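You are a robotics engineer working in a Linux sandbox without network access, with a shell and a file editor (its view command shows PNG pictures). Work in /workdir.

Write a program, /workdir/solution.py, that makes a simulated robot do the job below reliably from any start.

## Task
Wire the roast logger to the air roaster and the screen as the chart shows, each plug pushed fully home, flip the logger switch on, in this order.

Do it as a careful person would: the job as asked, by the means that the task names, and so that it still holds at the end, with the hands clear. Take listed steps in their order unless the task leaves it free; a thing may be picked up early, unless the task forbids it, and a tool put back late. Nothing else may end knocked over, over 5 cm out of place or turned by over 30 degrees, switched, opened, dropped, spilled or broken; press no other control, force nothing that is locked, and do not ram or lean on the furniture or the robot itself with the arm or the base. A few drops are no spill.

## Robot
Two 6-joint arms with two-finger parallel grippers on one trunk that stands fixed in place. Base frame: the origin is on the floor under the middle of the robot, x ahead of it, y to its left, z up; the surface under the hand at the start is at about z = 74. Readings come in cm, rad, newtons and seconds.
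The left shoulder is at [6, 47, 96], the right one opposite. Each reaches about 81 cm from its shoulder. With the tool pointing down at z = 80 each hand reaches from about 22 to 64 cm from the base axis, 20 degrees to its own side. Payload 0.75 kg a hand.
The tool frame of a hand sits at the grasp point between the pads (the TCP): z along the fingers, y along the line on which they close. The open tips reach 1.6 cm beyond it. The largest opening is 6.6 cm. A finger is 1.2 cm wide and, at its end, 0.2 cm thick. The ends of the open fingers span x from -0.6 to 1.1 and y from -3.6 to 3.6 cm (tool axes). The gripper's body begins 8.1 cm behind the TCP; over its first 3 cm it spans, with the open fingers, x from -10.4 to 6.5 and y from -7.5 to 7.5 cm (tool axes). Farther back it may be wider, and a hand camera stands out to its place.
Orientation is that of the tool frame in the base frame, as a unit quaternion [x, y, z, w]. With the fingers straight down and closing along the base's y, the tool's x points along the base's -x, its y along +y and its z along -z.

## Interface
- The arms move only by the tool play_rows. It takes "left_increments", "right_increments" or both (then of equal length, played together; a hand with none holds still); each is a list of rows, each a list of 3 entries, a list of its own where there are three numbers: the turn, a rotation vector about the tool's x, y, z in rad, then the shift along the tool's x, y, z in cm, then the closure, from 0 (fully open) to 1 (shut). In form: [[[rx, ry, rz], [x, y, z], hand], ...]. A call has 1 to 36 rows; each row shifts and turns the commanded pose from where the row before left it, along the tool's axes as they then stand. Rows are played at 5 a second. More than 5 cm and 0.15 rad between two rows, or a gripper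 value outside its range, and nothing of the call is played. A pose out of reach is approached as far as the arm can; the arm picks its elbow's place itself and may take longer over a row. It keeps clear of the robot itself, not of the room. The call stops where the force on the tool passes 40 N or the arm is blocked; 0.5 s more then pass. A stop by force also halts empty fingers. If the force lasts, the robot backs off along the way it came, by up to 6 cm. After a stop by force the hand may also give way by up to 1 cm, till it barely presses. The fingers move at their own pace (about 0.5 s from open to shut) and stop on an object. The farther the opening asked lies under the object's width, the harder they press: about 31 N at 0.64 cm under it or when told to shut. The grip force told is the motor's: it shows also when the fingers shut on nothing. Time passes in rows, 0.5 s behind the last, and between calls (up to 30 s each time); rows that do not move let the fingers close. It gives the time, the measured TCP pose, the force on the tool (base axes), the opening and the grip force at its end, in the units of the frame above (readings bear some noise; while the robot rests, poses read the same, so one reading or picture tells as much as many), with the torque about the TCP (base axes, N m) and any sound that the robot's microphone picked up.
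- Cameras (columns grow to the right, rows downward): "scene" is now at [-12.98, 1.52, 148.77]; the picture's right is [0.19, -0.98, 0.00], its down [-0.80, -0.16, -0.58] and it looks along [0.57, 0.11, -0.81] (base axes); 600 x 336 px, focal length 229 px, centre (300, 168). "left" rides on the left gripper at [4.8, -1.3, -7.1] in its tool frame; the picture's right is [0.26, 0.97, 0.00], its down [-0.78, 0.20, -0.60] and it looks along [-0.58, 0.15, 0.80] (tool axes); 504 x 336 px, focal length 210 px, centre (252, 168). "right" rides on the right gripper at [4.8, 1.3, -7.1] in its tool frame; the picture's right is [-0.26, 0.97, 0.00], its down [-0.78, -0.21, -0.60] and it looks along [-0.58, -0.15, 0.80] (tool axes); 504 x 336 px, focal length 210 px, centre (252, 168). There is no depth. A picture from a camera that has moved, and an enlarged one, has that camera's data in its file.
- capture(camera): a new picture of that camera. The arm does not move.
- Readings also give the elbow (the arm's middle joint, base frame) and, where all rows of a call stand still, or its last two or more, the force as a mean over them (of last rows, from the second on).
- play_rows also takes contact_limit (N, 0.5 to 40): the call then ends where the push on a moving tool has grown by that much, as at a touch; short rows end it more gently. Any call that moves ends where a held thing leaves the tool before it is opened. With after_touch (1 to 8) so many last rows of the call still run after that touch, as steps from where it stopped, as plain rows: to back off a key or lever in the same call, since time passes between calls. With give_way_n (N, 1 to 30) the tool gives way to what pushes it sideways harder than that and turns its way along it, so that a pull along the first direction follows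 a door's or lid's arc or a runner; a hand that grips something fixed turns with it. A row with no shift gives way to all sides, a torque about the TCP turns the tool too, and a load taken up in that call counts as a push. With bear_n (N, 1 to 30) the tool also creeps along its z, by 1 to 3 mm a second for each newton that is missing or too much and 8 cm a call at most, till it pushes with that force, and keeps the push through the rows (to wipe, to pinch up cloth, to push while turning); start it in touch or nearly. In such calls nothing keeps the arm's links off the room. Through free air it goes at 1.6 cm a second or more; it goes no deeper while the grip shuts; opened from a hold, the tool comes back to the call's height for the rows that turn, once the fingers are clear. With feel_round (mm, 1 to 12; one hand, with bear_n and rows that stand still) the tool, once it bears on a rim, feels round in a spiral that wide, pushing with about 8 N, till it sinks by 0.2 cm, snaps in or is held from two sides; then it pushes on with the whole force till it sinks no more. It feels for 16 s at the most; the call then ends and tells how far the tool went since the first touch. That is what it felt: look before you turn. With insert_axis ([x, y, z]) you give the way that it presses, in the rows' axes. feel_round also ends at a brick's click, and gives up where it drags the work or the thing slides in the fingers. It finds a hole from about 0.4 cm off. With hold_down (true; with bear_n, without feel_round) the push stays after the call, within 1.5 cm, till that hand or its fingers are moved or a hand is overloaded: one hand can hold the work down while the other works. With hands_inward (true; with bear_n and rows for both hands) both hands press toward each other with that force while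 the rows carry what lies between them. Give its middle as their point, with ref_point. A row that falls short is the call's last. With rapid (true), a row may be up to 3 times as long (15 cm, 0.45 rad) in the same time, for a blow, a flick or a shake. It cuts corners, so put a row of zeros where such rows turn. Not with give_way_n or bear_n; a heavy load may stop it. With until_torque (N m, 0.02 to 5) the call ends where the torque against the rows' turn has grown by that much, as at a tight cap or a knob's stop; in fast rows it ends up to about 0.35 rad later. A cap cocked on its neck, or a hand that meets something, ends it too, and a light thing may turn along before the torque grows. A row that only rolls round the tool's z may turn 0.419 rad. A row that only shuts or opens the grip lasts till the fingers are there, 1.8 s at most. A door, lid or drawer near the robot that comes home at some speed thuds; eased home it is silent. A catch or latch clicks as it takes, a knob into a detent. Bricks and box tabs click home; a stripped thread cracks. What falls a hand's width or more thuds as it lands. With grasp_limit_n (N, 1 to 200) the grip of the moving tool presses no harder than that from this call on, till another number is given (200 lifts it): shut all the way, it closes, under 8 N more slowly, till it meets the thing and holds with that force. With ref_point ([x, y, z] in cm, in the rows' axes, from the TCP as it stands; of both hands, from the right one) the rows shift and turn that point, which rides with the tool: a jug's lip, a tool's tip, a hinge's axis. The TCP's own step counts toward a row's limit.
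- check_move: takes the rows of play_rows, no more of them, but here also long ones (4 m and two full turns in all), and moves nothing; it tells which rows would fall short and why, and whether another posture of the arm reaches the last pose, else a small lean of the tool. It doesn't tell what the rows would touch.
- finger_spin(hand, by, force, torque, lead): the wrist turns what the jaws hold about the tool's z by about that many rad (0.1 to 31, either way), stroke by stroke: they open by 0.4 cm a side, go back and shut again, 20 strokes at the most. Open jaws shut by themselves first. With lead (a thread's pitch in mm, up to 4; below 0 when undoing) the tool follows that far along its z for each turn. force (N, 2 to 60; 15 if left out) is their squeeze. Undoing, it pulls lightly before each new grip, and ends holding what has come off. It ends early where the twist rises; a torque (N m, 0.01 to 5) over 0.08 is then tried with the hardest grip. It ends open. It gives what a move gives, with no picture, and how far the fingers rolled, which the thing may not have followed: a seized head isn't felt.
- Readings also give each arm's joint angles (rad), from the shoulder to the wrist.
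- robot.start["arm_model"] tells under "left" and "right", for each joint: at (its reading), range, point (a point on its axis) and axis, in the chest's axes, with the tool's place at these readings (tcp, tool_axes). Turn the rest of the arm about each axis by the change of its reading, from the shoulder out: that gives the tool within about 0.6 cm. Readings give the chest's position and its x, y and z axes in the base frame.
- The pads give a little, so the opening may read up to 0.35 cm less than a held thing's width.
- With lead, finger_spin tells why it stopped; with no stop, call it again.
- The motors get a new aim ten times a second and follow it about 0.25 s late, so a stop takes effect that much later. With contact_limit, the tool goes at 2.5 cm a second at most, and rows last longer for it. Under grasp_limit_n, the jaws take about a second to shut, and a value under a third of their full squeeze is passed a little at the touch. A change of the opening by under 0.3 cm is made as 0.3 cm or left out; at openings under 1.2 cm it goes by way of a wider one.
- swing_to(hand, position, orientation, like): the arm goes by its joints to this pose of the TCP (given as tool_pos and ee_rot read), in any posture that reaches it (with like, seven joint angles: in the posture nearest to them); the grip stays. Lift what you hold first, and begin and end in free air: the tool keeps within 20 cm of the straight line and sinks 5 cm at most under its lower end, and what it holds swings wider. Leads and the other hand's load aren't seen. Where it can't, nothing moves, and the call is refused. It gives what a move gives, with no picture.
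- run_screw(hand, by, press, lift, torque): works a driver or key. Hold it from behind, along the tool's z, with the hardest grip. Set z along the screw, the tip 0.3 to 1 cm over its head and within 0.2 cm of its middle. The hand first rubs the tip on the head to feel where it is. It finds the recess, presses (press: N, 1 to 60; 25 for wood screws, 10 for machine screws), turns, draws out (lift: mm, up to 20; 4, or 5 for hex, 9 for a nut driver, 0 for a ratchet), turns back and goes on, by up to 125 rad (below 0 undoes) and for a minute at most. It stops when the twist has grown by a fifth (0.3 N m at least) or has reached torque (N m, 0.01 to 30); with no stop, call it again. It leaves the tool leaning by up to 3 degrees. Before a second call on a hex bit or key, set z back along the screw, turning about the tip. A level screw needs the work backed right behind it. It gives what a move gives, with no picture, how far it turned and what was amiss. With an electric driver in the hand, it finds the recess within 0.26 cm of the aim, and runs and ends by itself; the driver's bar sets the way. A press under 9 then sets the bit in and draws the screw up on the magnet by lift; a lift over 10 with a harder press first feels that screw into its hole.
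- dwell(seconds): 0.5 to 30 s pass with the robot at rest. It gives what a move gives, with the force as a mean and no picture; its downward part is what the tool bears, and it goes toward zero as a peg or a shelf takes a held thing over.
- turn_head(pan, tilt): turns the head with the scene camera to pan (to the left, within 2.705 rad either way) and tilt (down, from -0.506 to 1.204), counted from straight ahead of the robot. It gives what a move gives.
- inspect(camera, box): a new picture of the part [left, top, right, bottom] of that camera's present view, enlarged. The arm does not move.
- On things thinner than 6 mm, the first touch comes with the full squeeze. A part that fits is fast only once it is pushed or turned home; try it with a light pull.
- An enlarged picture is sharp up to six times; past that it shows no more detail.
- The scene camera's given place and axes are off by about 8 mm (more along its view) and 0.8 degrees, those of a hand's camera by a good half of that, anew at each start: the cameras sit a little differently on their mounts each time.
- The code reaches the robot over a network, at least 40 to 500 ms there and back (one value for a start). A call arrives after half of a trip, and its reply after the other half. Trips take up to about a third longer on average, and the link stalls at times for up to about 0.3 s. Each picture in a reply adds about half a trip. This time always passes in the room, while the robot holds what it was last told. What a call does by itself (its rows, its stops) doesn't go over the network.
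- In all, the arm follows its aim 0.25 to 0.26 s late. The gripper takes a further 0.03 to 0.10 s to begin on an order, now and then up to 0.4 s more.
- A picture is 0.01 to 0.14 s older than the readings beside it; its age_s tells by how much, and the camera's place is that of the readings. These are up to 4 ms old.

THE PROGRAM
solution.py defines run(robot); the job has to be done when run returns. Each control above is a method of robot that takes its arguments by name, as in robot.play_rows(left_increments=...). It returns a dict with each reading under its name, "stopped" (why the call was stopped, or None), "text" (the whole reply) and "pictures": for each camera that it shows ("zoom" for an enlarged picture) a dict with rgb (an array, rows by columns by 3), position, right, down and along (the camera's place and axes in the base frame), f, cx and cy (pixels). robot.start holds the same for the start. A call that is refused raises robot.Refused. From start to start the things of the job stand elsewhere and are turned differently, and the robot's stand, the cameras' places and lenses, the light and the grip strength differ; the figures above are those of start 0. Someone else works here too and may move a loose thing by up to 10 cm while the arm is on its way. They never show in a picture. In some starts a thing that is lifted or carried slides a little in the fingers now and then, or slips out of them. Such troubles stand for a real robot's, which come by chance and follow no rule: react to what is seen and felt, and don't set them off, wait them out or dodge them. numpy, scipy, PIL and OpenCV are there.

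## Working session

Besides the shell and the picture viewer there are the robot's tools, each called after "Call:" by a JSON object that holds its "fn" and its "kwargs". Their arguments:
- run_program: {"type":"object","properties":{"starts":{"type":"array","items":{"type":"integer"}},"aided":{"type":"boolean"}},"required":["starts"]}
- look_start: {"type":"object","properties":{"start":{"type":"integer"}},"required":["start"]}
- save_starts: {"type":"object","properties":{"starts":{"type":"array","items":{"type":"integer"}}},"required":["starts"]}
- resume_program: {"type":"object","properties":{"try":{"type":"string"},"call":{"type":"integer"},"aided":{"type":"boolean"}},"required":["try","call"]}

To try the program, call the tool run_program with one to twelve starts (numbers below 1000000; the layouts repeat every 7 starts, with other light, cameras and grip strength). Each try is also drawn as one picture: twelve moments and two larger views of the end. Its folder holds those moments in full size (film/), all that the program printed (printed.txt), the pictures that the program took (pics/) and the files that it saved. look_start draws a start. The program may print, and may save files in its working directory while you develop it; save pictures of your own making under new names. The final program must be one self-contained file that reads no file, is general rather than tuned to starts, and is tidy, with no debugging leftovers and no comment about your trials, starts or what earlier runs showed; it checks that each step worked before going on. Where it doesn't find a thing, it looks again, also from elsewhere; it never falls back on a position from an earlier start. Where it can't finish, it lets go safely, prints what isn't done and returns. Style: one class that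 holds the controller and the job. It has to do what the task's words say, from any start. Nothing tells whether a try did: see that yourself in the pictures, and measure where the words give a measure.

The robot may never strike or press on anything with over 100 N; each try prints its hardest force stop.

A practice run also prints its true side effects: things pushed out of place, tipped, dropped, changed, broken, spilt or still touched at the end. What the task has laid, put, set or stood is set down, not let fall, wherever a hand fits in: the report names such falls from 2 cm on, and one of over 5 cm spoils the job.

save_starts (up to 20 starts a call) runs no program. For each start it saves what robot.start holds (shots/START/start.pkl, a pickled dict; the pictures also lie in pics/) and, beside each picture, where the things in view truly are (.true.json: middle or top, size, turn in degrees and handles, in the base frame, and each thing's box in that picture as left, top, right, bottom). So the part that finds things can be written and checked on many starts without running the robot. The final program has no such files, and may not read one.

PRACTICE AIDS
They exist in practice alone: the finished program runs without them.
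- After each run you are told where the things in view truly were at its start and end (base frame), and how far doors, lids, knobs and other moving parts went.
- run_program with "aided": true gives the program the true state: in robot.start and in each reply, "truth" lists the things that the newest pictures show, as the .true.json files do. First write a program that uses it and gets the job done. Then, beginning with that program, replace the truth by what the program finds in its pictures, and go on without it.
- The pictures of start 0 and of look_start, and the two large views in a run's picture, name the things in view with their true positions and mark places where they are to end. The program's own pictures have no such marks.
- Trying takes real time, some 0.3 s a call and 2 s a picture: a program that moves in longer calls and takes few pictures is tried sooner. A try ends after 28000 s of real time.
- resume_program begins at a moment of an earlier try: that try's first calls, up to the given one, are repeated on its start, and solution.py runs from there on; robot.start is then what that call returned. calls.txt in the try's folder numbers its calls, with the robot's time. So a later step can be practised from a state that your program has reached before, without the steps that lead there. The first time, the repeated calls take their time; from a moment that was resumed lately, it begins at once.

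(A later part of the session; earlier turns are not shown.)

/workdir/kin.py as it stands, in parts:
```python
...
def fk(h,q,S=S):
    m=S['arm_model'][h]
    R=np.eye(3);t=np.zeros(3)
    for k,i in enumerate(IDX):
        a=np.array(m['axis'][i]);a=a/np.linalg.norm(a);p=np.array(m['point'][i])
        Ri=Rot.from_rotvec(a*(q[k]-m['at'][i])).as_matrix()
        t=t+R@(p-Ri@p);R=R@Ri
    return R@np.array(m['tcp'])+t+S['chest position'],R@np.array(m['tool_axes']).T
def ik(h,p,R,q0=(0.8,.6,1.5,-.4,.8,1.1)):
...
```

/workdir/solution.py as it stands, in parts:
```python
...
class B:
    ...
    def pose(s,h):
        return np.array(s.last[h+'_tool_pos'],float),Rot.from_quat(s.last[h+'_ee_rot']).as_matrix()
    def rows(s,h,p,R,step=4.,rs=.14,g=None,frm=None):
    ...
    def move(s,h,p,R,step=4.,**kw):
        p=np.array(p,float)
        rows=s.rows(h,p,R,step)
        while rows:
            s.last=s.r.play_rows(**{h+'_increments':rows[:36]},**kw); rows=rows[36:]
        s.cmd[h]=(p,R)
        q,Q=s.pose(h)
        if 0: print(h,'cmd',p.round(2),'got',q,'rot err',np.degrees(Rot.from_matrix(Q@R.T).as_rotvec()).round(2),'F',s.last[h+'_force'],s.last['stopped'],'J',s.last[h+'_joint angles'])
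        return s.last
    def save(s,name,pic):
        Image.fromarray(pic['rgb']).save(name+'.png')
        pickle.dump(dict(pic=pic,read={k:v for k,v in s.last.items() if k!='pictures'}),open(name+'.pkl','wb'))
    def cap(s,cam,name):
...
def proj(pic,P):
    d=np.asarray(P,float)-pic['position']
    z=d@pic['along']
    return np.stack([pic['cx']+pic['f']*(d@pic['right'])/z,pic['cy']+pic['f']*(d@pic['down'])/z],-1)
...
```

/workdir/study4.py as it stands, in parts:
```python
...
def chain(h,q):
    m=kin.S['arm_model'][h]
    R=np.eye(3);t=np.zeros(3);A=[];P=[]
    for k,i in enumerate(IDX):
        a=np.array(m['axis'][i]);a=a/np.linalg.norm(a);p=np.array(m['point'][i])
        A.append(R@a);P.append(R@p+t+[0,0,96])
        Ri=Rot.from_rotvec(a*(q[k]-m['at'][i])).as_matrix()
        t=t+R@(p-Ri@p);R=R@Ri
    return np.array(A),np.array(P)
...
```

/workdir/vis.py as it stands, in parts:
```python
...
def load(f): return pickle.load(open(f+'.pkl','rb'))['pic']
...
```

View /workdir/v/a.png

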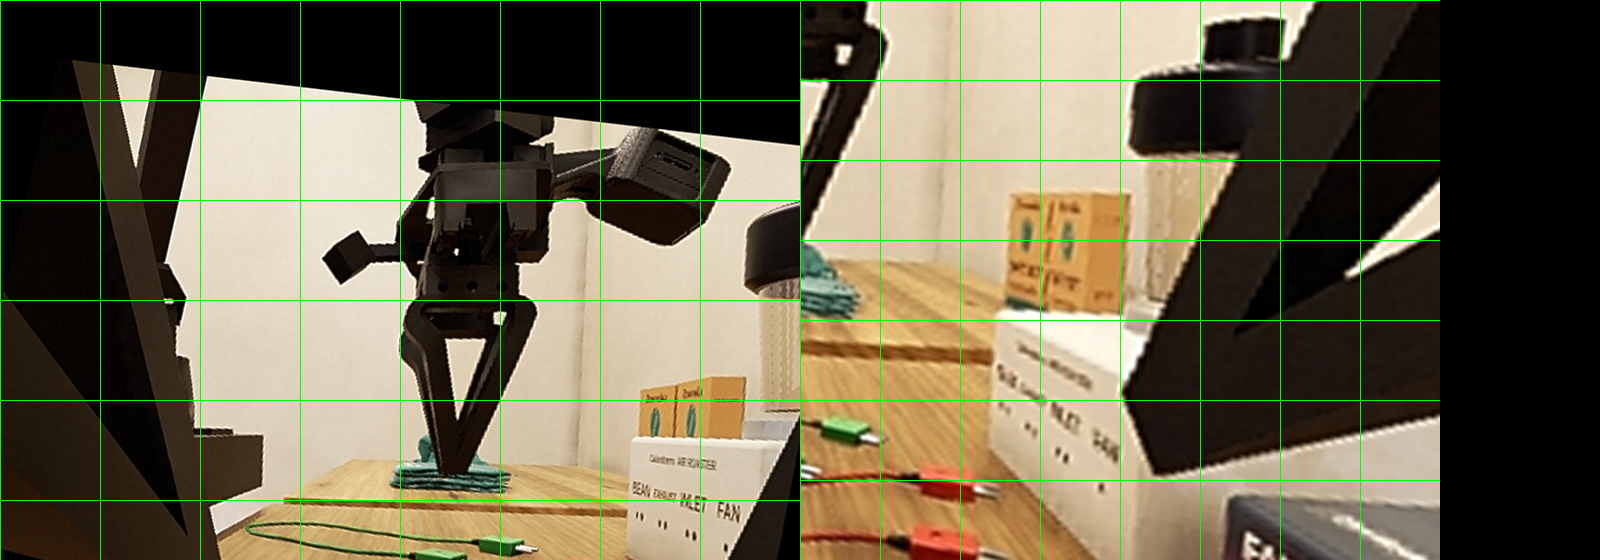

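```bash
mkdir -p /workdir/src; cd /workdir; cat > src/a_head.py <<'E'
"""Wire the roast logger to the roaster and the screen as the chart shows, then switch it on.

Lengths are in cm and angles in rad. A pose is a 4x4 matrix. The frames of a device's front and of
a plug both have x along the way the plug goes in, y to the left and z up.
"""
from itertools import product
from types import SimpleNamespace as Record

import cv2
import numpy as np
from scipy import ndimage
from scipy.optimize import linear_sum_assignment

HANDS = ("left", "right")
SIDE = {"left": 1.0, "right": -1.0}
JOINTS = [0, 1, 3, 4, 5, 6]
TABLE_Z = 74.0
FULL_OPENING = 6.6
LEAN = np.radians(24)

# The equipment: sockets stand in a row, each under its label.
SOCKET_HEIGHT = 4.0
SOCKET_PITCH = 5.0
LABEL_RISE = 2.2
HOLES = {"pair": [(0.56, 0.27), (-0.56, 0.31)], "jack": [(0.0, 0.25)], "net": [(0.0, None)]}
LEADS = {"green": "pair", "yellow": "pair", "red": "pair", "black": "jack", "blue": "net"}
HUES = {"red": 3, "yellow": 27, "green": 60, "blue": 108}
FRONT_SCALE = 40  # pixels per cm in straightened pictures of a front


class Trouble(Exception):
    """A step did not work."""


# ---------------------------------------------------------------------------------- geometry

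def pose(position=(0, 0, 0), turn=(0, 0, 0)):
    """Pose from a position and a rotation vector."""
    matrix = np.eye(4)
    matrix[:3, :3] = cv2.Rodrigues(np.array(turn, float))[0]
    matrix[:3, 3] = position
    return matrix


def level(position, yaw=0.0):
    return pose(position, (0, 0, yaw))


def inverse(matrix):
    return np.linalg.inv(matrix)


def place(matrix, points):
    return np.asarray(points, float) @ matrix[:3, :3].T + matrix[:3, 3]


def turn_of(matrix):
    return Rotation.from_matrix(matrix[:3, :3]).as_rotvec()


def yaw_of(matrix):
    return np.arctan2(matrix[1, 0], matrix[0, 0])


def wrap(angle):
    return (angle + np.pi) % (2 * np.pi) - np.pi


def shifted(matrix, shift):
    return pose(shift) @ matrix


def pointing(position, yaw=0.0, lean=0.0):
    """Tool pose with the fingers down, leaning forward by lean in the direction yaw."""
    return level(position, yaw) @ pose(turn=(0, np.pi - lean, 0))


def fuse(mean, cov, residual, active=None, rounds=4):
    """Robust iterated Kalman update; residual(x) is in units of its own standard deviation."""
    x = mean.copy()
    for k in range(rounds):
        r = residual(x)
        slope = np.zeros((len(r), len(x)))
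        for i in range(len(x)) if active is None else active:
            probe = x.copy()
            probe[i] += 1e-5
            slope[:, i] = (residual(probe) - r) / 1e-5
        spread = 1 + (r / 2) ** 2 if k else np.ones(len(r))
        gain = np.linalg.solve(slope @ cov @ slope.T + np.diag(spread), slope @ cov).T
        x = mean + gain @ (slope @ (x - mean) - r)
    after = cov - gain @ slope @ cov
    return x, (after + after.T) / 2


# ---------------------------------------------------------------------------------- pictures

def project(view, points, camera=None):
    """Pixel coordinates of points; pixel centres lie at whole numbers."""
    camera = view.camera if camera is None else camera
    local = (np.asarray(points, float) - camera[:3, 3]) @ camera[:3, :3]
    return local[..., :2] / np.maximum(local[..., 2:], 0.3) * view.f + view.centre


def on_plane(view, pixel, plane):
    """Where a pixel's ray meets the z = 0 plane of a pose."""
    camera = inverse(plane) @ view.camera
    ray = camera[:3, :3] @ np.append((np.asarray(pixel) - view.centre) / view.f, 1)
    return place(plane, camera[:3, 3] - ray * camera[2, 3] / ray[2])


def straighten(view, image, corner, across, down, size, scale, border=cv2.BORDER_REPLICATE):
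    """Resample a picture on a plane: size in cm from the corner, scale in pixels per cm."""
    across, down = np.asarray(across) / scale, np.asarray(down) / scale
    first = np.asarray(corner) + (across + down) / 2 - view.camera[:3, 3]
    lens = np.array([[view.f, 0, view.centre[0]], [0, view.f, view.centre[1]], [0, 0, 1]])
    warp = lens @ view.camera[:3, :3].T @ np.column_stack([across, down, first])
    shape = int(round(size[0] * scale)), int(round(size[1] * scale))
    return cv2.warpPerspective(image, warp, shape, borderMode=border,
                               flags=cv2.INTER_LINEAR | cv2.WARP_INVERSE_MAP)


def front_picture(view, image, front, left, top, size, scale=FRONT_SCALE):
    """A device's front as seen square on, from the corner (left, top) of its own frame."""
    return straighten(view, image, place(front, (0, left, top)), -front[:3, 1], -front[:3, 2], size, scale)


def blur(image, sigma):
    return cv2.GaussianBlur(image.astype(np.float32), (0, 0), sigma)


def disc(diameter):
    size = int(diameter) // 2 * 2 + 1
    return cv2.getStructuringElement(cv2.MORPH_ELLIPSE, (size, size))


def opened(mask, diameter):
    return cv2.morphologyEx(mask.astype(np.uint8), cv2.MORPH_OPEN, disc(diameter))


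def blobs(mask, least=1):
    """Connected parts of a mask, the largest first."""
    count, labels, stats, centres = cv2.connectedComponentsWithStats(mask.astype(np.uint8))
    found = [Record(mask=labels == i, box=stats[i, :4], area=stats[i, 4], centre=centres[i])
             for i in range(1, count) if stats[i, 4] >= least]
    return sorted(found, key=lambda blob: -blob.area)


def peak(scores):
    """Column, row and height of the highest score, to a fraction of a pixel."""
    row, column = np.unravel_index(scores.argmax(), scores.shape)
    if not (0 < column < scores.shape[1] - 1 and 0 < row < scores.shape[0] - 1):
        return column, row, -1.0
    (a, b, c), (d, _, e) = scores[row, column - 1:column + 2], scores[row - 1:row + 2, column]
    return column + (a - c) / (2 * (a - 2 * b + c) - 1e-9), row + (d - e) / (2 * (d - 2 * b + e) - 1e-9), b


def similarity(image, template):
    return cv2.matchTemplate(image.astype(np.float32), template.astype(np.float32), cv2.TM_CCOEFF_NORMED)


def whiteness(rgb):
    return rgb.min(axis=2).astype(np.float32)


def hsv(rgb):
    hue, saturation, value = np.moveaxis(cv2.cvtColor(rgb, cv2.COLOR_RGB2HSV).astype(np.float32), 2, 0)
    return hue, saturation / 255, value


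def has_colour(rgb, colour):
    """Mask of the pixels that show a lead's colour (any but black)."""
    hue, saturation, value = hsv(rgb)
    off = np.abs((hue - HUES[colour] + 90) % 180 - 90)
    width, least = {"red": (6, 0.5), "yellow": (5, 0.5), "green": (20, 0.3), "blue": (14, 0.35)}[colour]
    return (off <= width) & (saturation > least) & (value > 70)


def socket_template(holes, dark, size, scale):
    """Drawing of some holes, given as (offset to the left, radius); on a dark front they have a rim."""
    width, height = int(size[0] * scale), int(size[1] * scale)
    across, down = np.meshgrid((np.arange(4 * width) - 2 * width + 0.5) / (4 * scale),
                               (np.arange(4 * height) - 2 * height + 0.5) / (4 * scale))
    outside = np.min([np.hypot(across + left, down) - radius if radius else
                      np.maximum(np.abs(across) - 0.66, np.abs(down) - 0.5) for left, radius in holes], axis=0)
    drawing = np.select([outside < 0, outside < 0.06], [0.0, 1.0], 0.15 if dark else 1.0)
    return cv2.resize(drawing.astype(np.float32), (width, height), interpolation=cv2.INTER_AREA)


def word_shape(ink):
    """A word cut out and scaled to a common size, with its ratio of width to height."""
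    mask = ink > 0.5 * np.percentile(ink, 99.5)
    rows, columns = np.nonzero(mask.any(axis=1))[0], np.nonzero(mask.any(axis=0))[0]
    cut = ink[rows[0]:rows[-1] + 1, columns[0]:columns[-1] + 1]
    picture = blur(cv2.resize(cut, (96, 24), interpolation=cv2.INTER_AREA), 1.0)
    return Record(picture=picture, ratio=cut.shape[1] / cut.shape[0])


def word_likeness(a, b):
    return float(similarity(a.picture, b.picture)[0, 0]) - 0.5 * abs(np.log(a.ratio / b.ratio))


def find_edges(image, points, normals, reach, least):
    """For each point, the step up in the image along its normal: the pixel, and whether there is one."""
    steps = np.arange(-reach - 2, reach + 2.01, 0.25)
    path = points[:, None] + steps[None, :, None] * normals[:, None]
    profile = ndimage.map_coordinates(image, [path[..., 1], path[..., 0]], order=1, mode="nearest")
    rise = 4 * ndimage.gaussian_filter1d(profile, 4, axis=1, order=1, mode="nearest")
    best = (rise * np.exp(-0.5 * (steps / reach) ** 2)).argmax(axis=1)
    inside = ((points > 2) & (points < np.array(image.shape[::-1]) - 3)).all(axis=1)
    return points + steps[best, None] * normals, inside & (rise[np.arange(len(best)), best] > least)


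def finger_outline(side, opening):
    """Corners of a finger's outline in the tool frame: front edge, tip, rear edge."""
    corners = np.array([[-1.171, 0.222, -1.4], [-0.235, 0, 1.6], [0.748, 0, 1.6],
                        [0.748, 0.154, 1.6], [1.174, 0.954, -0.4]])
    return (corners + (0, opening / 2, 0)) * (1, side, 1)


def finger_hull(side, opening):
    """Points in the tool frame that span a finger."""
    corners = [(x, y, 1.6) for x in (-0.235, 0.748) for y in (0, 0.154)]
    corners += [(x, y, -5.4) for x in (-2.42, 2.24) for y in (0.5, 3.0)]
    return (np.array(corners) + (0, opening / 2, 0)) * (1, side, 1)


def paint_hull(mask, pixels, value=1):
    corners = cv2.convexHull(np.clip(pixels, -3000, 3000).astype(np.float32))
    cv2.fillConvexPoly(mask, np.round(corners * 16).astype(np.int32), value, shift=4)

E
sed -i 's/^from scipy.optimize import linear_sum_assignment/&\nfrom scipy.spatial.transform import Rotation/' src/a_head.py
cat > src/b_arm.py <<'E'

class Wiring:
    """The controller and the job."""

    def __init__(self, robot):
        self.robot = robot
        self.now = robot.start
        self.model = {hand: self.arm_model(hand) for hand in HANDS}
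        self.lens = {name: (picture["f"], picture["rgb"].shape[1::-1])
                     for name, picture in robot.start["pictures"].items()}
        self.mount = {hand: inverse(self.read_pose(hand)) @ self.camera_of(robot.start["pictures"][hand])
                      for hand in HANDS}
        self.aim = {hand: self.read_pose(hand) for hand in HANDS}
        self.closure = {hand: 0.0 for hand in HANDS}
        self.parked = set()
        self.scene_camera = None
        self.scene_error = np.eye(4)
        self.fronts = []
        self.sockets = []

        # What is learnt from the pictures: for each arm the errors of its joints and of its camera's
        # mount, then the table's height, then for each front its x, y, yaw and its labels' offset.
        arm = [0.02, 0.02, 0.02, 0.05, 0.045, 0.05, 0.35, 0.35, 0.65, 0.007, 0.007, 0.007]
        self.belief = np.r_[np.zeros(24), TABLE_Z]
        self.doubt = np.diag(np.r_[arm, arm, 0.3] ** 2)

    # ------------------------------------------------------------------------------ kinematics

    def arm_model(self, hand):
        given = self.now["arm_model"][hand]
        chest = np.array(self.now["chest position"])
        axes = np.array(given["axis"])[JOINTS]
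        tool = pose(given["tcp"] + chest, Rotation.from_matrix(np.transpose(given["tool_axes"])).as_rotvec())
        return Record(at=np.array(given["at"])[JOINTS], limits=np.array(given["range"])[JOINTS], tool=tool,
                      axes=axes / np.linalg.norm(axes, axis=1)[:, None],
                      points=np.array(given["point"])[JOINTS] + chest)

    def forward(self, hand, joints):
        """The tool's pose at these joint angles, and its Jacobian."""
        model = self.model[hand]
        chain, axes, points = np.eye(4), [], []
        for axis, point, angle in zip(model.axes, model.points, joints - model.at):
            axes.append(chain[:3, :3] @ axis)
            points.append(place(chain, point))
            link = pose(turn=axis * angle)
            link[:3, 3] = point - link[:3, :3] @ point
            chain = chain @ link
        tool = chain @ model.tool
        return tool, np.vstack([np.cross(axes, tool[:3, 3] - points).T, np.transpose(axes)])

    def solve(self, hand, goal):
        """Joint angles that put the tool at a pose with the elbow up, or None."""
        reach = goal[:2, 3] - self.model[hand].points[0, :2]
        bearing = -SIDE[hand] * np.arctan2(reach[1], reach[0])
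        spin = wrap(bearing + SIDE[hand] * np.arctan2(-goal[0, 1], goal[1, 1]))
        joints = np.array([bearing, 0.5, 1.6, 0.0, 0.9, spin])
        weight = np.array([1, 1, 1, 20, 20, 20])
        for _ in range(40):
            tool, jacobian = self.forward(hand, joints)
            miss = weight * np.r_[goal[:3, 3] - tool[:3, 3], turn_of(goal @ inverse(tool))]
            if np.linalg.norm(miss) < 0.003:
                return joints
            slope = weight[:, None] * jacobian
            step = np.linalg.solve(slope.T @ slope + 0.05 * np.eye(6), slope.T @ miss)
            joints = joints + step / max(1, np.abs(step).max() / 0.35)
        return None

    def ease(self, hand, goal):
        """How far the arm stays from its limits and from a straight elbow or wrist; below 0 is too near."""
        joints = self.solve(hand, goal)
        if joints is None:
            return -1.0
        joints = joints - self.errors(hand)[:6]
        limits = self.model[hand].limits
        room = np.minimum(joints - limits[:, 0], limits[:, 1] - joints).min()
        return min(room - 0.03, joints[2] - 0.42, joints[4] - 0.2)

    def errors(self, hand, belief=None):
        first = 12 * HANDS.index(hand)
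        return (self.belief if belief is None else belief)[first:first + 12]

    def bend(self, hand, joints, offsets):
        """What takes the tool's pose as read to its true pose."""
        return self.forward(hand, joints + offsets)[0] @ inverse(self.forward(hand, joints)[0])

    def joints(self, hand):
        return np.array(self.now[hand + "_joint angles"])[JOINTS]

    def read_pose(self, hand):
        return pose(self.now[hand + "_tool_pos"], Rotation.from_quat(self.now[hand + "_ee_rot"]).as_rotvec())

    def tool(self, hand):
        return self.bend(hand, self.joints(hand), self.errors(hand)[:6]) @ self.read_pose(hand)

    def as_read(self, hand, goal):
        """What the readings show when the tool is truly at this pose."""
        joints = self.solve(hand, goal)
        if joints is None:
            raise Trouble(f"the {hand} hand cannot reach {goal[:3, 3].round(1)}")
        return self.bend(hand, joints, -self.errors(hand)[:6]) @ goal

    @property
    def table(self):
        return self.belief[24]

    # ------------------------------------------------------------------------------ motion

    def rows_to(self, hand, start, goal, stride):
        turn = turn_of(inverse(start) @ goal)
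        shift = goal[:3, 3] - start[:3, 3]
        count = int(max(1, np.ceil(np.linalg.norm(shift) / stride), np.ceil(np.linalg.norm(turn) / 0.12)))
        rows = []
        for k in range(count):
            axes = (start @ pose(turn=turn * k / count))[:3, :3]
            rows.append([(turn / count).tolist(), (axes.T @ shift / count).tolist(), self.closure[hand]])
        return rows

    def command(self, hand, aims, stride=3.5, **options):
        """Play straight lines through poses given as the readings count them; tell if all were played."""
        rows, start = [], self.aim[hand]
        for aim in aims:
            rows += self.rows_to(hand, start, aim, stride)
            start = aim
        self.parked.discard(hand)
        for first in range(0, len(rows), 36):
            self.now = self.robot.play_rows(**{hand + "_increments": rows[first:first + 36]}, **options)
            if self.now["stopped"]:
                self.aim[hand] = self.read_pose(hand)
                return False
        self.aim[hand] = start
        return True

    def travel(self, hand, *goals, stride=3.5):
        """Move through free air by way of true poses."""
        if not self.command(hand, [self.as_read(hand, goal) for goal in goals], stride):
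            raise Trouble(f"the {hand} hand was stopped: {self.now['stopped']}")

    def nudge(self, hand, change, stride=1.0, **options):
        """Move the tool from where it is by a change of pose given in the base frame."""
        here = self.tool(hand)
        start, goal = self.as_read(hand, here), self.as_read(hand, change @ here)
        aim = pose(turn=turn_of(goal @ inverse(start))) @ self.aim[hand]
        aim[:3, 3] = self.aim[hand][:3, 3] + goal[:3, 3] - start[:3, 3]
        return self.command(hand, [aim], stride, **options)

    def set_opening(self, hand, opening):
        self.closure[hand] = float(np.clip(1 - opening / FULL_OPENING, 0, 1))
        still = [[0, 0, 0], [0, 0, 0], self.closure[hand]]
        self.now = self.robot.play_rows(**{hand + "_increments": [still] * 3})
        return self.now[hand + "_width"]

    def park(self, hand):
        """Take a hand up and out to its own side, clear of the work and of the head's view."""
        if hand in self.parked:
            return
        here = self.tool(hand)[:3, 3]
        way = []
        if here[2] < self.table + 18:
            way.append(pointing((min(here[0], 38), here[1], self.table + 20), 0, 0.15))
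        self.travel(hand, *way, pointing((28, 44 * SIDE[hand], self.table + 30)), stride=4.5)
        self.parked.add(hand)

    # ------------------------------------------------------------------------------ cameras

    @staticmethod
    def camera_of(picture):
        axes = np.column_stack([picture["right"], picture["down"], picture["along"]])
        return pose(picture["position"], Rotation.from_matrix(axes).as_rotvec())

    def true_camera(self, view, belief=None, play=0.0):
        """A hand camera's true pose, under a belief and with some play in the joints."""
        errors = self.errors(view.name, belief)
        bend = self.bend(view.name, view.joints, errors[:6] + play)
        return bend @ view.given @ pose(errors[6:9], errors[9:])

    def camera_in_tool(self, hand, belief=None):
        errors = self.errors(hand, belief)
        return self.mount[hand] @ pose(errors[6:9], errors[9:])

    def look(self, name, target=None, zoom=1.0):
        """Take a picture, enlarged about a point of the room if one is given."""
        if target is None:
            self.now = self.robot.capture(camera=name)
            picture = self.now["pictures"][name]
        else:
            f, size = self.lens[name]
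            camera = self.scene_camera if name == "scene" else self.tool(name) @ self.camera_in_tool(name)
            half = np.round(np.array(size) / (2 * zoom))
            middle = project(Record(camera=camera, f=f, centre=np.array(size) / 2), target)
            middle = np.clip(np.round(middle), half, size - half)
            self.now = self.robot.inspect(camera=name, box=[int(v) for v in np.r_[middle - half, middle + half]])
            picture = self.now["pictures"]["zoom"]
        view = Record(name=name, rgb=np.ascontiguousarray(picture["rgb"], np.uint8), f=picture["f"],
                      centre=np.array([picture["cx"], picture["cy"]]) - 0.5, given=self.camera_of(picture))
        if name == "scene":
            view.camera = self.scene_camera = self.scene_error @ view.given
        else:
            view.joints, view.opening = self.joints(name), self.now[name + "_width"]
            view.camera = self.true_camera(view)
        return view

    def finger_mask(self, view):
        mask = np.zeros(view.rgb.shape[:2], np.uint8)
        for side in (-1, 1):
            paint_hull(mask, project(view, finger_hull(side, view.opening), self.camera_in_tool(view.name)))
        return mask

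E
cat > src/c_survey.py <<'E'
    # ------------------------------------------------------------------------------ the devices

    def find_device_edges(self, view):
        """The lines along which large things meet the table on the robot's side."""
        near, left, scale = 24.0, 52.0, 4
        plan = straighten(view, view.rgb, (near, left, self.table), (0, -1, 0), (1, 0, 0), (2 * left, 46), scale)
        _, saturation, value = hsv(plan)
        wood = np.median(saturation[:20 * scale]), np.median(value[:20 * scale])
        edges = []
        for dark, mask in ((False, (saturation < 0.6 * wood[0]) & (value > 0.7 * wood[1])),
                           (True, value < 0.5 * wood[1])):
            for blob in blobs(opened(mask, 3 * scale), 50 * scale ** 2):
                columns = np.nonzero(blob.mask.any(axis=0))[0]
                rows = blob.mask[:, columns].argmax(axis=0)
                on_line = max((np.abs(rows - slope * columns - offset) < 0.5 * scale
                               for slope in np.arange(-0.4, 0.41, 0.04)
                               for offset in np.percentile(rows - slope * columns, [10])), key=np.sum)
                if on_line.sum() < 7 * scale or not 0 < np.median(rows[on_line]) < 40 * scale:
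                    continue
                slope, offset = np.polyfit(columns[on_line], rows[on_line], 1)
                first, last = columns[on_line][[0, -1]]
                middle = (first + last) / 2
                position = near + (slope * middle + offset) / scale, left - middle / scale, self.table + SOCKET_HEIGHT
                edges.append(Record(pose=level(position, np.arctan(slope)), width=(last - first) / scale, dark=dark))
        return edges

    def read_front(self, edge):
        """Find the sockets and labels on a front; None if it has no sockets."""
        view = self.look("scene", place(edge.pose, (0, 0, 2)), 6)
        grey, scale = whiteness(view.rgb), 20
        half = edge.width / 2 + 3
        image = front_picture(view, grey, edge.pose, half, 2.5, (2 * half, 5), scale)
        kinds = list(HOLES)
        scores = np.array([similarity(image, blur(socket_template(HOLES[kind], edge.dark, (3.2, 1.8), scale), 1.0))
                           for kind in kinds])
        scores[:, cv2.dilate(image, disc(scale))[18:-17, 32:-31] - cv2.erode(image, disc(scale))[18:-17, 32:-31] < 30] = 0
        best, found = scores.max(axis=0), []
        while best.max() > 0.55:
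            row, column = np.unravel_index(best.argmax(), best.shape)
            kind = scores[:, row, column].argmax()
            u, v, _ = peak(np.where(np.abs(np.arange(best.shape[1]) - column) < 5, scores[kind], 0))
            if not found or abs(1.6 - v / scale - found[0][2]) < 0.6:
                found.append((kinds[kind], half - 1.6 - u / scale, 1.6 - v / scale))
            best[:, max(0, column - 3 * scale):column + 3 * scale] = 0
        if not found:
            return None
        found.sort(key=lambda socket: -socket[1])
        pixels = project(view, place(edge.pose, [(0, y, z) for _, y, z in found]))
        lefts = SOCKET_PITCH * ((len(found) - 1) / 2 - np.arange(len(found)))
        if np.abs(np.diff([y for _, y, _ in found]) + SOCKET_PITCH).max(initial=0) > 0.5:
            return None
        return Record(view=view, dark=edge.dark, kinds=[kind for kind, _, _ in found], lefts=lefts,
                      pixels=pixels, yaw=yaw_of(edge.pose))

    def fit_scene_camera(self, fronts, free_fronts):
        """Correct the head camera by the sockets it sees; free fronts are moved to suit it instead."""
        head = fronts[0].view.given

        def error(x):
            return head @ pose(x[:3], x[3:6]) @ inverse(head)

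        def placed(x, k):
            return level(np.r_[x[6 + 3 * k:8 + 3 * k], self.table + SOCKET_HEIGHT], x[8 + 3 * k])

        def residual(x):
            return np.concatenate([
                (project(front.view, place(placed(x, k), np.outer(front.lefts, (0, 1, 0))),
                         error(x) @ front.view.given) - front.pixels).ravel() / 0.25
                for k, front in enumerate(fronts)])

        mean = np.r_[np.zeros(6), np.ravel([np.r_[front.pose[:2, 3], yaw_of(front.pose)] for front in fronts])]
        spread = np.r_[0.8, 0.8, 1.3, [0.014] * 3, ([10, 10, 0.02] if free_fronts else [0.1, 0.1, 0.005]) * len(fronts)]
        x, _ = fuse(mean, np.diag(spread ** 2), residual)
        self.scene_error = error(x)
        for k, front in enumerate(fronts):
            front.view.camera = self.scene_error @ front.view.given
            if free_fronts:
                front.pose = placed(x, k)

    def learn_front(self, front):
        """Make the sockets of a front, and the marks by which a hand camera will know it."""
        front.marks, grey = [], whiteness(front.view.rgb)
        for kind, left, pixel in zip(front.kinds, front.lefts, front.pixels):
            for offset, radius in HOLES[kind]:
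                size = (1.0, 1.0) if radius else (1.9, 1.6)
                template = blur(socket_template([(0, radius)], front.dark, size, FRONT_SCALE), 1.0)
                front.marks.append(Record(y=left + offset, z=0.0, template=template, label=False))
            upright = front.pose @ pose(turn=(0, np.pi / 2, 0))
            here = level(on_plane(front.view, pixel, upright), yaw_of(front.pose))
            label = front_picture(front.view, grey, here, 2.6, LABEL_RISE + 0.8, (5.2, 1.6))
            ink = np.clip((label - np.median(label)) * (1 if front.dark else -1), 0, None)
            ink[:, :8] = ink[:, -8:] = 0
            columns = np.nonzero(ink.max(axis=0) > 0.5 * ink.max())[0]
            cuts = np.linspace(columns[0], columns[-1], 1 + max(1, round(np.ptp(columns) / 50))).astype(int)
            for first, last in zip(cuts[:-1] - 6, cuts[1:] + 7):
                front.marks.append(Record(y=left + 2.6 - (first + last) / 2 / FRONT_SCALE, z=LABEL_RISE,
                                          template=label[:, first:last].copy(), label=True))
            self.sockets.append(Record(front=front, kind=kind, left=left, word=word_shape(ink),
                                       colour=None, done=False, tries=0))

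    def find_devices(self):
        for pan, tilt in ((0, 0.78), (0.1, 0.7), (-0.1, 0.88)):
            self.now = self.robot.turn_head(pan=pan, tilt=tilt)
            fronts = [self.read_front(edge) for edge in self.find_device_edges(self.look("scene"))]
            fronts = [front for front in fronts if front]
            if sorted(kind for front in fronts for kind in front.kinds) == sorted(2 * list(LEADS.values())):
                break
        else:
            raise Trouble("the ten sockets were not found")
        row = level((0, 0, self.table + SOCKET_HEIGHT))
        for front in fronts:
            front.pose = level(np.mean([on_plane(front.view, p, row) for p in front.pixels], axis=0), front.yaw)
        self.fit_scene_camera(fronts, True)
        self.fronts = fronts
        known = len(self.belief)
        shared = np.kron(np.ones((len(fronts),) * 2), np.diag([2.0, 1.5, 0.014, 0.02]) ** 2)
        self.doubt = np.pad(self.doubt, (0, 4 * len(fronts)))
        self.doubt[known:, known:] = shared + np.diag(np.tile([0.6, 0.4, 0.012, 0.02], len(fronts)) ** 2)
        for front in fronts:
            front.first = len(self.belief)
            self.belief = np.r_[self.belief, front.pose[:2, 3], yaw_of(front.pose), 0]
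            self.learn_front(front)

    def front_pose(self, front, belief=None):
        belief = self.belief if belief is None else belief
        x, y, yaw = belief[front.first:front.first + 3]
        return level((x, y, belief[24] + SOCKET_HEIGHT), yaw)

    def socket_pose(self, socket):
        return self.front_pose(socket.front) @ pose((0, socket.left, 0))

    # ------------------------------------------------------------------------------ the chart

    @staticmethod
    def find_chart_lines(rgb):
        """Both ends of each coloured line on the chart, by colour; empty if they are not all seen."""
        _, saturation, value = hsv(rgb)
        paper = blur((saturation < 0.3) & (value > 130), 5)
        found = []
        for colour, hue in HUES.items():
            tint = (np.abs((hsv(rgb)[0] - hue + 90) % 180 - 90) < (7 if hue < 40 else 25)) & (value > 70)
            for blob in blobs(tint & (saturation > (0.4 if hue < 40 else 0.2)), 30):
                left, _, width, height = blob.box
                if width > max(20, 2.5 * height) and paper[blob.mask].mean() > 0.3:
                    rows, columns = np.nonzero(blob.mask)
                    line = np.polyfit(columns, rows, 1)
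                    ends = np.array([[u, np.polyval(line, u)] for u in (left, left + width - 1)])
                    found.append((colour, ends))
        for _, ends in found:
            length = np.linalg.norm(ends[1] - ends[0])
            lines = {colour: other for colour, other in found
                     if (np.abs(other - ends) < (0.3 * length, 1.5 * length)).all()}
            if len(lines) == len(HUES):
                return lines
        return {}

    def read_chart_rows(self, view):
        """The two words that the chart joins by each lead; empty if it cannot be read."""
        lines = self.find_chart_lines(view.rgb)
        if not lines:
            return {}
        order = sorted(lines, key=lambda colour: lines[colour][:, 1].mean())
        heights = np.array([lines[colour][:, 1].mean() for colour in order])
        steps = np.r_[0, np.cumsum(np.round(np.diff(heights) / np.diff(heights).min()))]
        corners = np.array([[(u, 150 + 70 * step) for u in (220, 470)] for step in steps], np.float32)
        warp, _ = cv2.findHomography(np.concatenate([lines[colour] for colour in order]), corners.reshape(-1, 2))
        sheet = cv2.warpPerspective(view.rgb.max(axis=2), warp, (690, 560), flags=cv2.INTER_CUBIC)
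        ink = np.clip(cv2.dilate(blur(sheet, 2), disc(41)) - sheet, 0, None)
        rows = {colour: int(150 + 70 * step) for colour, step in zip(order, steps)}
        free = [150 + 70 * step for step in range(-1, 5) if step not in steps]
        rows["black"] = max(free, key=lambda row: np.percentile(ink[row - 5:row + 6, 250:440].max(axis=0), 10))
        return {colour: [word_shape(ink[row - 7:row + 25, left:left + 172]) for left in (35, 483)]
                for colour, row in rows.items()}

    def read_chart(self):
        """Give each socket the colour of the lead that the chart shows in it."""
        depth = np.mean([front.pose[0, 3] for front in self.fronts]) + 25
        for left, zoom in ((0, 2.2), (35, 2.2), (-35, 2.2), (0, 3.5), (20, 3.5), (-20, 3.5)):
            view = self.look("scene", (depth, left, self.table + 18), zoom)
            lines = self.find_chart_lines(view.rgb)
            if not lines:
                continue
            ends = np.concatenate(list(lines.values()))
            middle = on_plane(view, (ends.min(axis=0) + ends.max(axis=0)) / 2, pose((depth, 0, 0), (0, np.pi / 2, 0)))
            rows = self.read_chart_rows(self.look("scene", middle, min(6, zoom * 145 / np.ptp(ends[:, 0]))))
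            words = [(colour, word) for colour, pair in rows.items() for word in pair]
            if not words:
                continue
            likeness = np.array([[word_likeness(word, socket.word) if socket.kind == LEADS[colour] else -9
                                  for socket in self.sockets] for colour, word in words])
            picked = linear_sum_assignment(-likeness)
            self.note("chart", likeness=likeness, words=words)
            if likeness[picked].min() > 0.4:
                for i, j in zip(*picked):
                    self.sockets[j].colour = words[i][0]
                return
        raise Trouble("the chart could not be read")

    # ------------------------------------------------------------------------------ calibration

    def calibrate_mount(self, hand):
        """Learn how the camera sits on the hand from the outline of the open fingers."""
        views = []
        for y in (30, 22):
            self.travel(hand, pointing((33, y * SIDE[hand], self.table + 16)))
            views.append(self.look(hand, place(self.tool(hand), (0, 0, 0.6)), 1.7))
        view = views[-1]
        bright = np.max([straighten(other, other.rgb.max(axis=2), *self.pixel_plane(view, other))
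                         for other in views], axis=0).astype(np.float32)
        outlines = [finger_outline(side, view.opening) for side in (-1, 1)]
        active = 12 * HANDS.index(hand) + np.arange(6, 12)

        def seen(belief, outline):
            return project(view, outline, self.camera_in_tool(hand, belief))

        light = np.clip((bright - 65) / 25, -1, 1)
        reach, tips = int(view.f / 6), []
        for outline in outlines:
            corners = seen(self.belief, outline)
            drawing = np.ones(bright.shape, np.float32)
            cv2.fillPoly(drawing, [np.round(corners).astype(np.int32)], -1)
            u, v = np.round(corners[2]).astype(int)
            template = drawing[v - 20:v + 50, u - 35:u + 35]
            area = np.pad(light, reach)[v - 20:v + 50 + 2 * reach, u - 35:u + 35 + 2 * reach]
            tips.append(corners[2] + peak(similarity(area, template))[:2] - reach)
        belief, _ = fuse(self.belief, self.doubt,
                         lambda x: (seen(x, [outline[2] for outline in outlines]) - tips).ravel(), active)

        def samples(belief):
            points, normals = [], []
            for side, outline in zip((-1, 1), outlines):
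                corners = seen(belief, outline)
                for k, count in ((0, 12), (1, 5), (3, 10)):
                    along = corners[k + 1] - corners[k]
                    points += [corners[k] + t * along for t in np.linspace(0.15, 0.85, count)]
                    normals += [side * np.array([along[1], -along[0]]) / np.linalg.norm(along)] * count
            return np.array(points), np.array(normals)

        for reach in (10, 6, 3, 2):
            points, normals = samples(belief)
            edges, found = find_edges(bright, points, normals, reach, 4)

            def residual(x):
                return ((samples(x)[0] - edges) * normals).sum(axis=1)[found] / 0.8

            belief, doubt = fuse(self.belief, self.doubt, residual, active)
        self.note("mount", hand=hand, good=(np.abs(residual(belief)) < 1).sum(), errors=self.errors(hand, belief))
        if (np.abs(residual(belief)) < 1).sum() < 0.7 * len(points):
            return False
        self.belief, self.doubt = belief, doubt
        return True

    @staticmethod
    def pixel_plane(view, other):
        """Arguments by which straighten() lays another enlargement by the same camera over a view."""
        corner = place(other.camera, np.append(-0.5 - view.centre, view.f))
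        return corner, other.camera[:3, 0], other.camera[:3, 1], view.rgb.shape[1::-1], 1

    def mark_points(self, front, marks, belief):
        rise = belief[front.first + 3]
        return np.array([(0, mark.y, mark.z + rise * mark.label) for mark in marks])

    def search_front(self, view, front, wide):
        """Where the front seems to be in a hand camera's picture, found from all its marks together."""
        scale, start = (8, self.front_pose(front)) if wide else (20, self.front_pose(front))
        reach = 5.5 if wide else 1.0
        half = front.lefts[0] + 3
        sign = 1 if front.dark else -1

        def ink(image):
            size = disc(0.8 * scale)
            raised = cv2.morphologyEx(sign * image, cv2.MORPH_TOPHAT, size)
            return blur(raised, 0.15 * scale if wide else 0.08 * scale)

        template = ink(front_picture(front.view, whiteness(front.view.rgb), front.pose, half, 3.1, (2 * half, 4.2), scale))
        grey = blur(whiteness(view.rgb), max(0.5, 0.4 * view.f / 18 / scale))
        free = 1 - cv2.dilate(view.hidden, disc(9)).astype(np.float32)
        free[[0, -1]] = free[:, [0, -1]] = 0
        pivot = on_plane(view, np.array(view.rgb.shape[1::-1]) / 2, start @ pose(turn=(0, np.pi / 2, 0)))
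        ray = (pivot - view.camera[:3, 3]) / np.linalg.norm(pivot - view.camera[:3, 3])
        guesses = product(np.arange(-6, 6.1, 1.0), np.radians([-6, -3, 0, 3, 6]), np.radians([-5, 0, 5]))
        best = (-np.inf, start)
        for depth, roll, yaw in guesses if wide else [(0, 0, 0)]:
            guess = pose(pivot + depth * ray, (roll, 0, yaw)) @ pose(-pivot) @ start
            window = guess, half + reach, 3.1 + reach, (2 * (half + reach), 4.2 + 2 * reach), scale
            shown = front_picture(view, free, *window)
            seen = ink(front_picture(view, grey, *window)) * shown
            match = cv2.matchTemplate(seen, template, cv2.TM_CCORR)
            power = (cv2.matchTemplate(seen ** 2, np.ones_like(template), cv2.TM_CCORR) + 10 * scale ** 2)
            share = cv2.matchTemplate(shown, template ** 2, cv2.TM_CCORR) + 0.15 * (template ** 2).sum()
            u, v, score = peak(match / np.sqrt(power * share))
            if score > best[0]:
                best = score, guess @ pose((0, reach - u / scale, reach - v / scale))
        return best[1]

    def match_marks(self, view, front, guess, reach):
        """The marks that are found near where a guess of the front's pose puts them, and their pixels."""
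        distance = np.linalg.norm(view.camera[:3, 3] - guess[:3, 3])
        grey = blur(whiteness(view.rgb), max(0.4, 0.3 * view.f / min(distance, 16) / FRONT_SCALE))
        limit = np.array(view.rgb.shape[1::-1]) - 1
        margin = int(reach * FRONT_SCALE)
        marks, pixels = [], []
        for mark in front.marks:
            height, width = np.array(mark.template.shape) / FRONT_SCALE
            rim = [(0, mark.y + a * width * 0.4, mark.z + b * height * 0.4) for a in (-1, 0, 1) for b in (-1, 0, 1)]
            rim = np.round(project(view, place(guess, rim))).astype(int)
            if (rim < 0).any() or (rim > limit).any() or view.hidden[rim[:, 1], rim[:, 0]].any():
                continue
            edge = margin / FRONT_SCALE
            area = front_picture(view, grey, guess, mark.y + width / 2 + edge, mark.z + height / 2 + edge,
                                 (width + 2 * edge, height + 2 * edge))
            u, v, score = peak(similarity(area, mark.template))
            if score > 0.6:
                marks.append(mark)
                pixels.append(project(view, place(guess, (0, mark.y + edge - u / FRONT_SCALE,
                                                          mark.z + edge - v / FRONT_SCALE))))
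        return marks, np.array(pixels)

    def register(self, view, front, wide=False, learn=True, hidden=None, least=3):
        """Set a hand camera's true pose by the marks on a front, and learn from it; tell if it worked."""
        view.hidden = self.finger_mask(view) | (0 if hidden is None else hidden)
        known = len(self.belief)
        play = np.array([0.0008, 0.0008, 0.0008, 0.002, 0.002, 0.002]) * (1 if learn else 4)
        mean, cov = np.r_[self.belief, np.zeros(6)], np.pad(self.doubt, (0, 6))
        cov[known:, known:] = np.diag(play ** 2)
        active = np.r_[12 * HANDS.index(view.name) + np.arange(12), 24, front.first + np.arange(4), known + np.arange(6)]
        start, guess = view.camera, self.search_front(view, front, wide)
        for reach in (0.45, 0.3, 0.15) if wide else (0.25, 0.12):
            marks, pixels = self.match_marks(view, front, guess, reach)
            if len(marks) < least:
                view.camera = start
                return False
            distance = np.linalg.norm(place(guess, self.mark_points(front, marks, mean)) - view.camera[:3, 3], axis=1)
            spread = np.array([0.03 if mark.label else 0.012 for mark in marks]) * view.f / distance

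            def residual(x):
                points = place(self.front_pose(front, x), self.mark_points(front, marks, x))
                seen = project(view, points, self.true_camera(view, x, x[known:]))
                return ((seen - pixels) / spread[:, None]).ravel()

            x, after = fuse(mean, cov, residual, active)
            view.camera = self.true_camera(view, x, x[known:])
            guess = self.front_pose(front, x)
        good = (np.abs(residual(x)).reshape(-1, 2).max(axis=1) < 2.5).sum()
        surprise = (x - mean) @ np.linalg.solve(cov, x - mean)
        self.note("register", view=view, pixels=pixels, good=good, surprise=surprise, play=x[known:] / play)
        if good < max(least, 0.7 * len(marks)) or surprise > 45:
            view.camera = start
            return False
        if learn:
            self.belief, self.doubt = x[:known], after[:known, :known]
        else:
            view.camera = self.front_pose(front) @ inverse(guess) @ view.camera
        return True

    def calibrate_arm(self, hand):
        """Learn an arm's joint errors and the places of the fronts from views of the sockets."""
        if not (self.calibrate_mount(hand) or self.calibrate_mount(hand)):
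            raise Trouble(f"the {hand} camera does not show the fingers")
        near = [socket for socket in self.sockets
                if self.ease(hand, self.socket_pose(socket) @ pointing((-4, 0, 1), 0, LEAN)) > 0]
        rich = max(self.fronts, key=lambda front: sum(socket.front is front for socket in near))
        middle = np.mean([socket.left for socket in near if socket.front is rich])
        for back, left in ((13, 0), (11, 3), (15, -3), (10, 0)):
            spot = self.front_pose(rich) @ pose((0, middle + left, 0))
            self.travel(hand, spot @ pointing((-back, 0, 6), 0, LEAN))
            if self.register(self.look(hand, place(spot, (0, 0, 1)), 1.6), rich, wide=True, least=7):
                break
        else:
            raise Trouble(f"the {hand} camera does not show the sockets")
        stances = [((-7, 0, 7), 0.0, 0.2), ((-8, 2, 2.5), -0.3, 0.5), ((-8, -2, 3.5), 0.3, 0.42)]
        for front in sorted(self.fronts, key=lambda front: front is not rich):
            lefts = [socket.left for socket in near if socket.front is front]
            seen = 0
            for k, left in enumerate(np.linspace(lefts[0], lefts[-1], 3) if lefts else []):
                spot = self.front_pose(front) @ pose((0, left, 0))
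                for position, yaw, lean in stances[k:] + stances[:k]:
                    if self.ease(hand, spot @ pointing(position, yaw, lean)) > 0:
                        break
                self.travel(hand, spot @ pointing(position, yaw, lean))
                view = self.look(hand, place(spot, (0, 0, 1)), 2.2)
                seen += self.register(view, front) or self.register(view, front, wide=True)
            if lefts and not seen:
                raise Trouble(f"the {hand} camera does not show all the sockets")
        self.park(hand)

    def survey(self):
        for hand in HANDS:
            self.park(hand)
        self.find_devices()
        self.read_chart()
        for hand in HANDS:
            self.calibrate_arm(hand)
        for front in self.fronts:
            front.pose = self.front_pose(front)
        self.fit_scene_camera(self.fronts, False)

    def note(self, *args, **kwargs):
        pass

E
cat > dev.py <<'E'

# ---- development harness
import pickle, time, traceback
class Recorder:
    def __init__(s, robot):
        s._r = robot; s.start = robot.start; s.Refused = robot.Refused
        s.f = open('rec.pkl', 'wb'); pickle.dump(robot.start, s.f); s.n = 0
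    def __getattr__(s, name):
        def call(**kw):
            try: r = getattr(s._r, name)(**kw)
            except s._r.Refused as e:
                pickle.dump((name, kw, str(e)), s.f); s.f.flush(); raise
            s.n += 1
            q = dict(r)
            if q.get('pictures'):
                q['pictures'] = {k: dict(p, rgb=cv2.imencode('.png', np.ascontiguousarray(p['rgb']))[1]) for k, p in q['pictures'].items()}
            pickle.dump((name, kw, q), s.f); s.f.flush()
            return r
        return call
class Dev(Wiring):
    logf = None; quiet = False
    def log(s, *a):
        if s.logf is None: s.logf = open('log.txt', 'w')
        print('[%d %.0fs]' % (s.robot.n, s.now['time_s']), *a, file=s.logf, flush=True)
    def note(s, tag, **kw):
        with np.printoptions(precision=3, suppress=True, linewidth=250):
            s.log(tag, ' '.join('%s=%s' % (k, round(v, 3) if isinstance(v, float) else v) for k, v in kw.items()
                  if isinstance(v, (int, float, str, np.integer, np.floating, bool, np.bool_)) or (isinstance(v, np.ndarray) and v.ndim == 1)))
        s.hook(tag, kw)
    def hook(s, tag, kw): pass
E
cat > build.sh <<'E'
#!/bin/bash
# usage: build.sh experiment.py
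cd /workdir; cat src/[a-y]_*.py > job.py; cat job.py dev.py $1 > solution.py; python3 -m py_compile solution.py
E
chmod +x build.sh
cat > replay.py <<'E'
import pickle, cv2, numpy as np, sys
sys.path.insert(0,'/workdir')
np.set_printoptions(precision=3,suppress=True,linewidth=220)
class Done(BaseException): pass
def calls(d):
    f=open(d+'/rec.pkl','rb'); start=pickle.load(f); out=[]
    while True:
        try: out.append(pickle.load(f))
        except (EOFError,pickle.UnpicklingError): return start,out
def decode(r):
    r=dict(r)
    if r.get('pictures'): r['pictures']={k:dict(p,rgb=cv2.imdecode(p['rgb'],1)) for k,p in r['pictures'].items()}
    return r
class Replay:
    class Refused(Exception): pass
    def __init__(s,d,stop=None): s.start,s.c=calls(d); s.n=0; s.i=0; s.stop=stop
    def __getattr__(s,name):
        def call(**kw):
            if s.i>=len(s.c) or s.n==s.stop or s.c[s.i][0]!=name: raise Done((s.i,name,s.c[s.i][0] if s.i<len(s.c) else None))
            r=s.c[s.i][2]; s.i+=1
            if isinstance(r,str): raise s.Refused(r)
            s.n+=1; return decode(r)
        return call
E
cat > x_survey.py <<'E'
def run(robot):
    w = Dev(Recorder(robot))
    try:
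        w.survey()
        print([(s.colour, s.kind, w.socket_pose(s)[:3,3].round(2).tolist()) for s in w.sockets][::3])
    except Exception: print(traceback.format_exc()[-500:])
E
./build.sh x_survey.py
```

```text
(no output)
```

Call:
{"fn": "run_program", "kwargs": {"starts": [0,16]}}

```text
start 0: the program ran to its end; ended at 10 s after 16 calls; force stops 0; side effects: none; picture: runs/008_start0/film.png
truly, at the start (base frame, cm): green lead middle [28.8, 42.0, 74.3]; green plug middle [43.9, 37.7, 74.6], turned -124.0 degrees; green plug middle [38.3, 29.5, 74.6], turned -124.0 degrees; yellow lead middle [33.4, 1.8, 74.3]; yellow plug middle [47.8, 8.1, 74.6], turned -85.0 degrees; yellow plug middle [48.7, -1.9, 74.6], turned -85.0 degrees; red lead middle [33.2, 22.8, 74.3]; red plug middle [49.0, 28.0, 74.6], turned -105.0 degrees; red plug middle [46.4, 18.4, 74.6], turned -105.0 degrees; black lead middle [30.0, -14.2, 74.3]; black plug middle [37.9, -4.8, 74.7], turned -64.0 degrees; black plug middle [42.2, -13.8, 74.7], turned -64.0 degrees; blue lead middle [34.3, -31.0, 74.3]; blue plug middle [47.3, -29.9, 74.7], turned -108.0 degrees; blue plug middle [44.1, -39.5, 74.7], turned -108.0 degrees; logger switch middle [58.0, -12.3, 82.6], turned to 8.0 degrees (shut 8.0, open -8.0)
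truly, at the end (base frame, cm): green lead middle [28.8, 42.0, 74.3]; green plug middle [43.9, 37.7, 74.6], turned -124.0 degrees; green plug middle [38.3, 29.5, 74.6], turned -124.0 degrees; yellow lead middle [33.4, 1.8, 74.3]; yellow plug middle [47.8, 8.1, 74.6], turned -85.0 degrees; yellow plug middle [48.7, -1.9, 74.6], turned -85.0 degrees; red lead middle [33.2, 22.8, 74.3]; red plug middle [49.0, 28.0, 74.6], turned -105.0 degrees; red plug middle [46.4, 18.4, 74.6], turned -105.0 degrees; black lead middle [30.0, -14.2, 74.3]; black plug middle [37.9, -4.8, 74.7], turned -64.0 degrees; black plug middle [42.2, -13.8, 74.7], turned -64.0 degrees; blue lead middle [34.3, -31.0, 74.3]; blue plug middle [47.3, -29.9, 74.7], turned -108.0 degrees; blue plug middle [44.1, -39.5, 74.7], turned -108.0 degrees; logger switch middle [58.0, -12.3, 82.6], turned to 8.0 degrees (shut 8.0, open -8.0)
truly, parts that move: logger switch turns from 8 (shut) to -8 (open) degrees: 8 at the start, 8 to 8 on the way, 8 at the end
^^^^^^^^^^^^^^^^^^^^^^^^^^^^^^^^
          if isinstance(v, (int, float, str, np.integer, np.floating, bool, np.bool_)) or (isinstance(v, np.ndarray) and v.ndim == 1)))
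          ^^^^^^^^^^^^^^^^^^^^^^^^^^^^^^^^^^^^^^^^^^^^^^^^^^^^^^^^^^^^^^^^^^^^^^^^^^^^^^^^^^^^^^^^^^^^^^^^^^^^^^^^^^^^^^^^^^^^^^^^^^^^^
  File "solution.py", line 862, in log
    print('[%d %.0fs]' % (s.robot.n, s.now['time_s']), *a, file=s.logf, flush=True)
                                     ~~~~~^^^^^^^^^^
KeyError: 'time_s'

start 16: the program ran to its end; ended at 12 s after 9 calls; force stops 0; side effects: none; picture: runs/008_start16/film.png
truly, at the start (base frame, cm): green lead middle [30.2, 33.6, 74.3]; green plug middle [42.4, 43.5, 74.6], turned -70.0 degrees; green plug middle [45.9, 34.1, 74.6], turned -70.0 degrees; yellow lead middle [33.3, 1.0, 74.3]; yellow plug middle [46.9, 8.9, 74.6], turned -78.0 degrees; yellow plug middle [48.9, -0.9, 74.6], turned -78.0 degrees; red lead middle [33.7, 19.4, 74.3]; red plug middle [48.1, 25.5, 74.6], turned -86.0 degrees; red plug middle [48.9, 15.6, 74.6], turned -86.0 degrees; black lead middle [35.2, -10.2, 74.3]; black plug middle [46.4, -5.4, 74.7], turned -91.0 degrees; black plug middle [46.2, -15.4, 74.7], turned -91.0 degrees; blue lead middle [33.3, -26.5, 74.3]; blue plug middle [45.7, -22.7, 74.7], turned -95.0 degrees; blue plug middle [44.8, -32.6, 74.7], turned -95.0 degrees; logger switch middle [58.0, -12.3, 82.6], turned to 8.0 degrees (shut 8.0, open -8.0)
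truly, at the end (base frame, cm): green lead middle [30.2, 33.6, 74.3]; green plug middle [42.4, 43.5, 74.6], turned -70.0 degrees; green plug middle [45.9, 34.1, 74.6], turned -70.0 degrees; yellow lead middle [33.3, 1.0, 74.3]; yellow plug middle [46.9, 8.9, 74.6], turned -78.0 degrees; yellow plug middle [48.9, -0.9, 74.6], turned -78.0 degrees; red lead middle [33.7, 19.4, 74.3]; red plug middle [48.1, 25.5, 74.6], turned -86.0 degrees; red plug middle [48.9, 15.6, 74.6], turned -86.0 degrees; black lead middle [35.2, -10.2, 74.3]; black plug middle [46.4, -5.4, 74.7], turned -91.0 degrees; black plug middle [46.2, -15.4, 74.7], turned -91.0 degrees; blue lead middle [33.3, -26.5, 74.3]; blue plug middle [45.7, -22.7, 74.7], turned -95.0 degrees; blue plug middle [44.8, -32.6, 74.7], turned -95.0 degrees; logger switch middle [58.0, -12.3, 82.6], turned to 8.0 degrees (shut 8.0, open -8.0)
truly, parts that move: logger switch turns from 8 (shut) to -8 (open) degrees: 8 at the start, 8 to 8 on the way, 8 at the end
^^^^^^^^^^^^^^^^^^^^^^^^^^^^^^^^
          if isinstance(v, (int, float, str, np.integer, np.floating, bool, np.bool_)) or (isinstance(v, np.ndarray) and v.ndim == 1)))
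          ^^^^^^^^^^^^^^^^^^^^^^^^^^^^^^^^^^^^^^^^^^^^^^^^^^^^^^^^^^^^^^^^^^^^^^^^^^^^^^^^^^^^^^^^^^^^^^^^^^^^^^^^^^^^^^^^^^^^^^^^^^^^^
  File "solution.py", line 862, in log
    print('[%d %.0fs]' % (s.robot.n, s.now['time_s']), *a, file=s.logf, flush=True)
                                     ~~~~~^^^^^^^^^^
KeyError: 'time_s'
```

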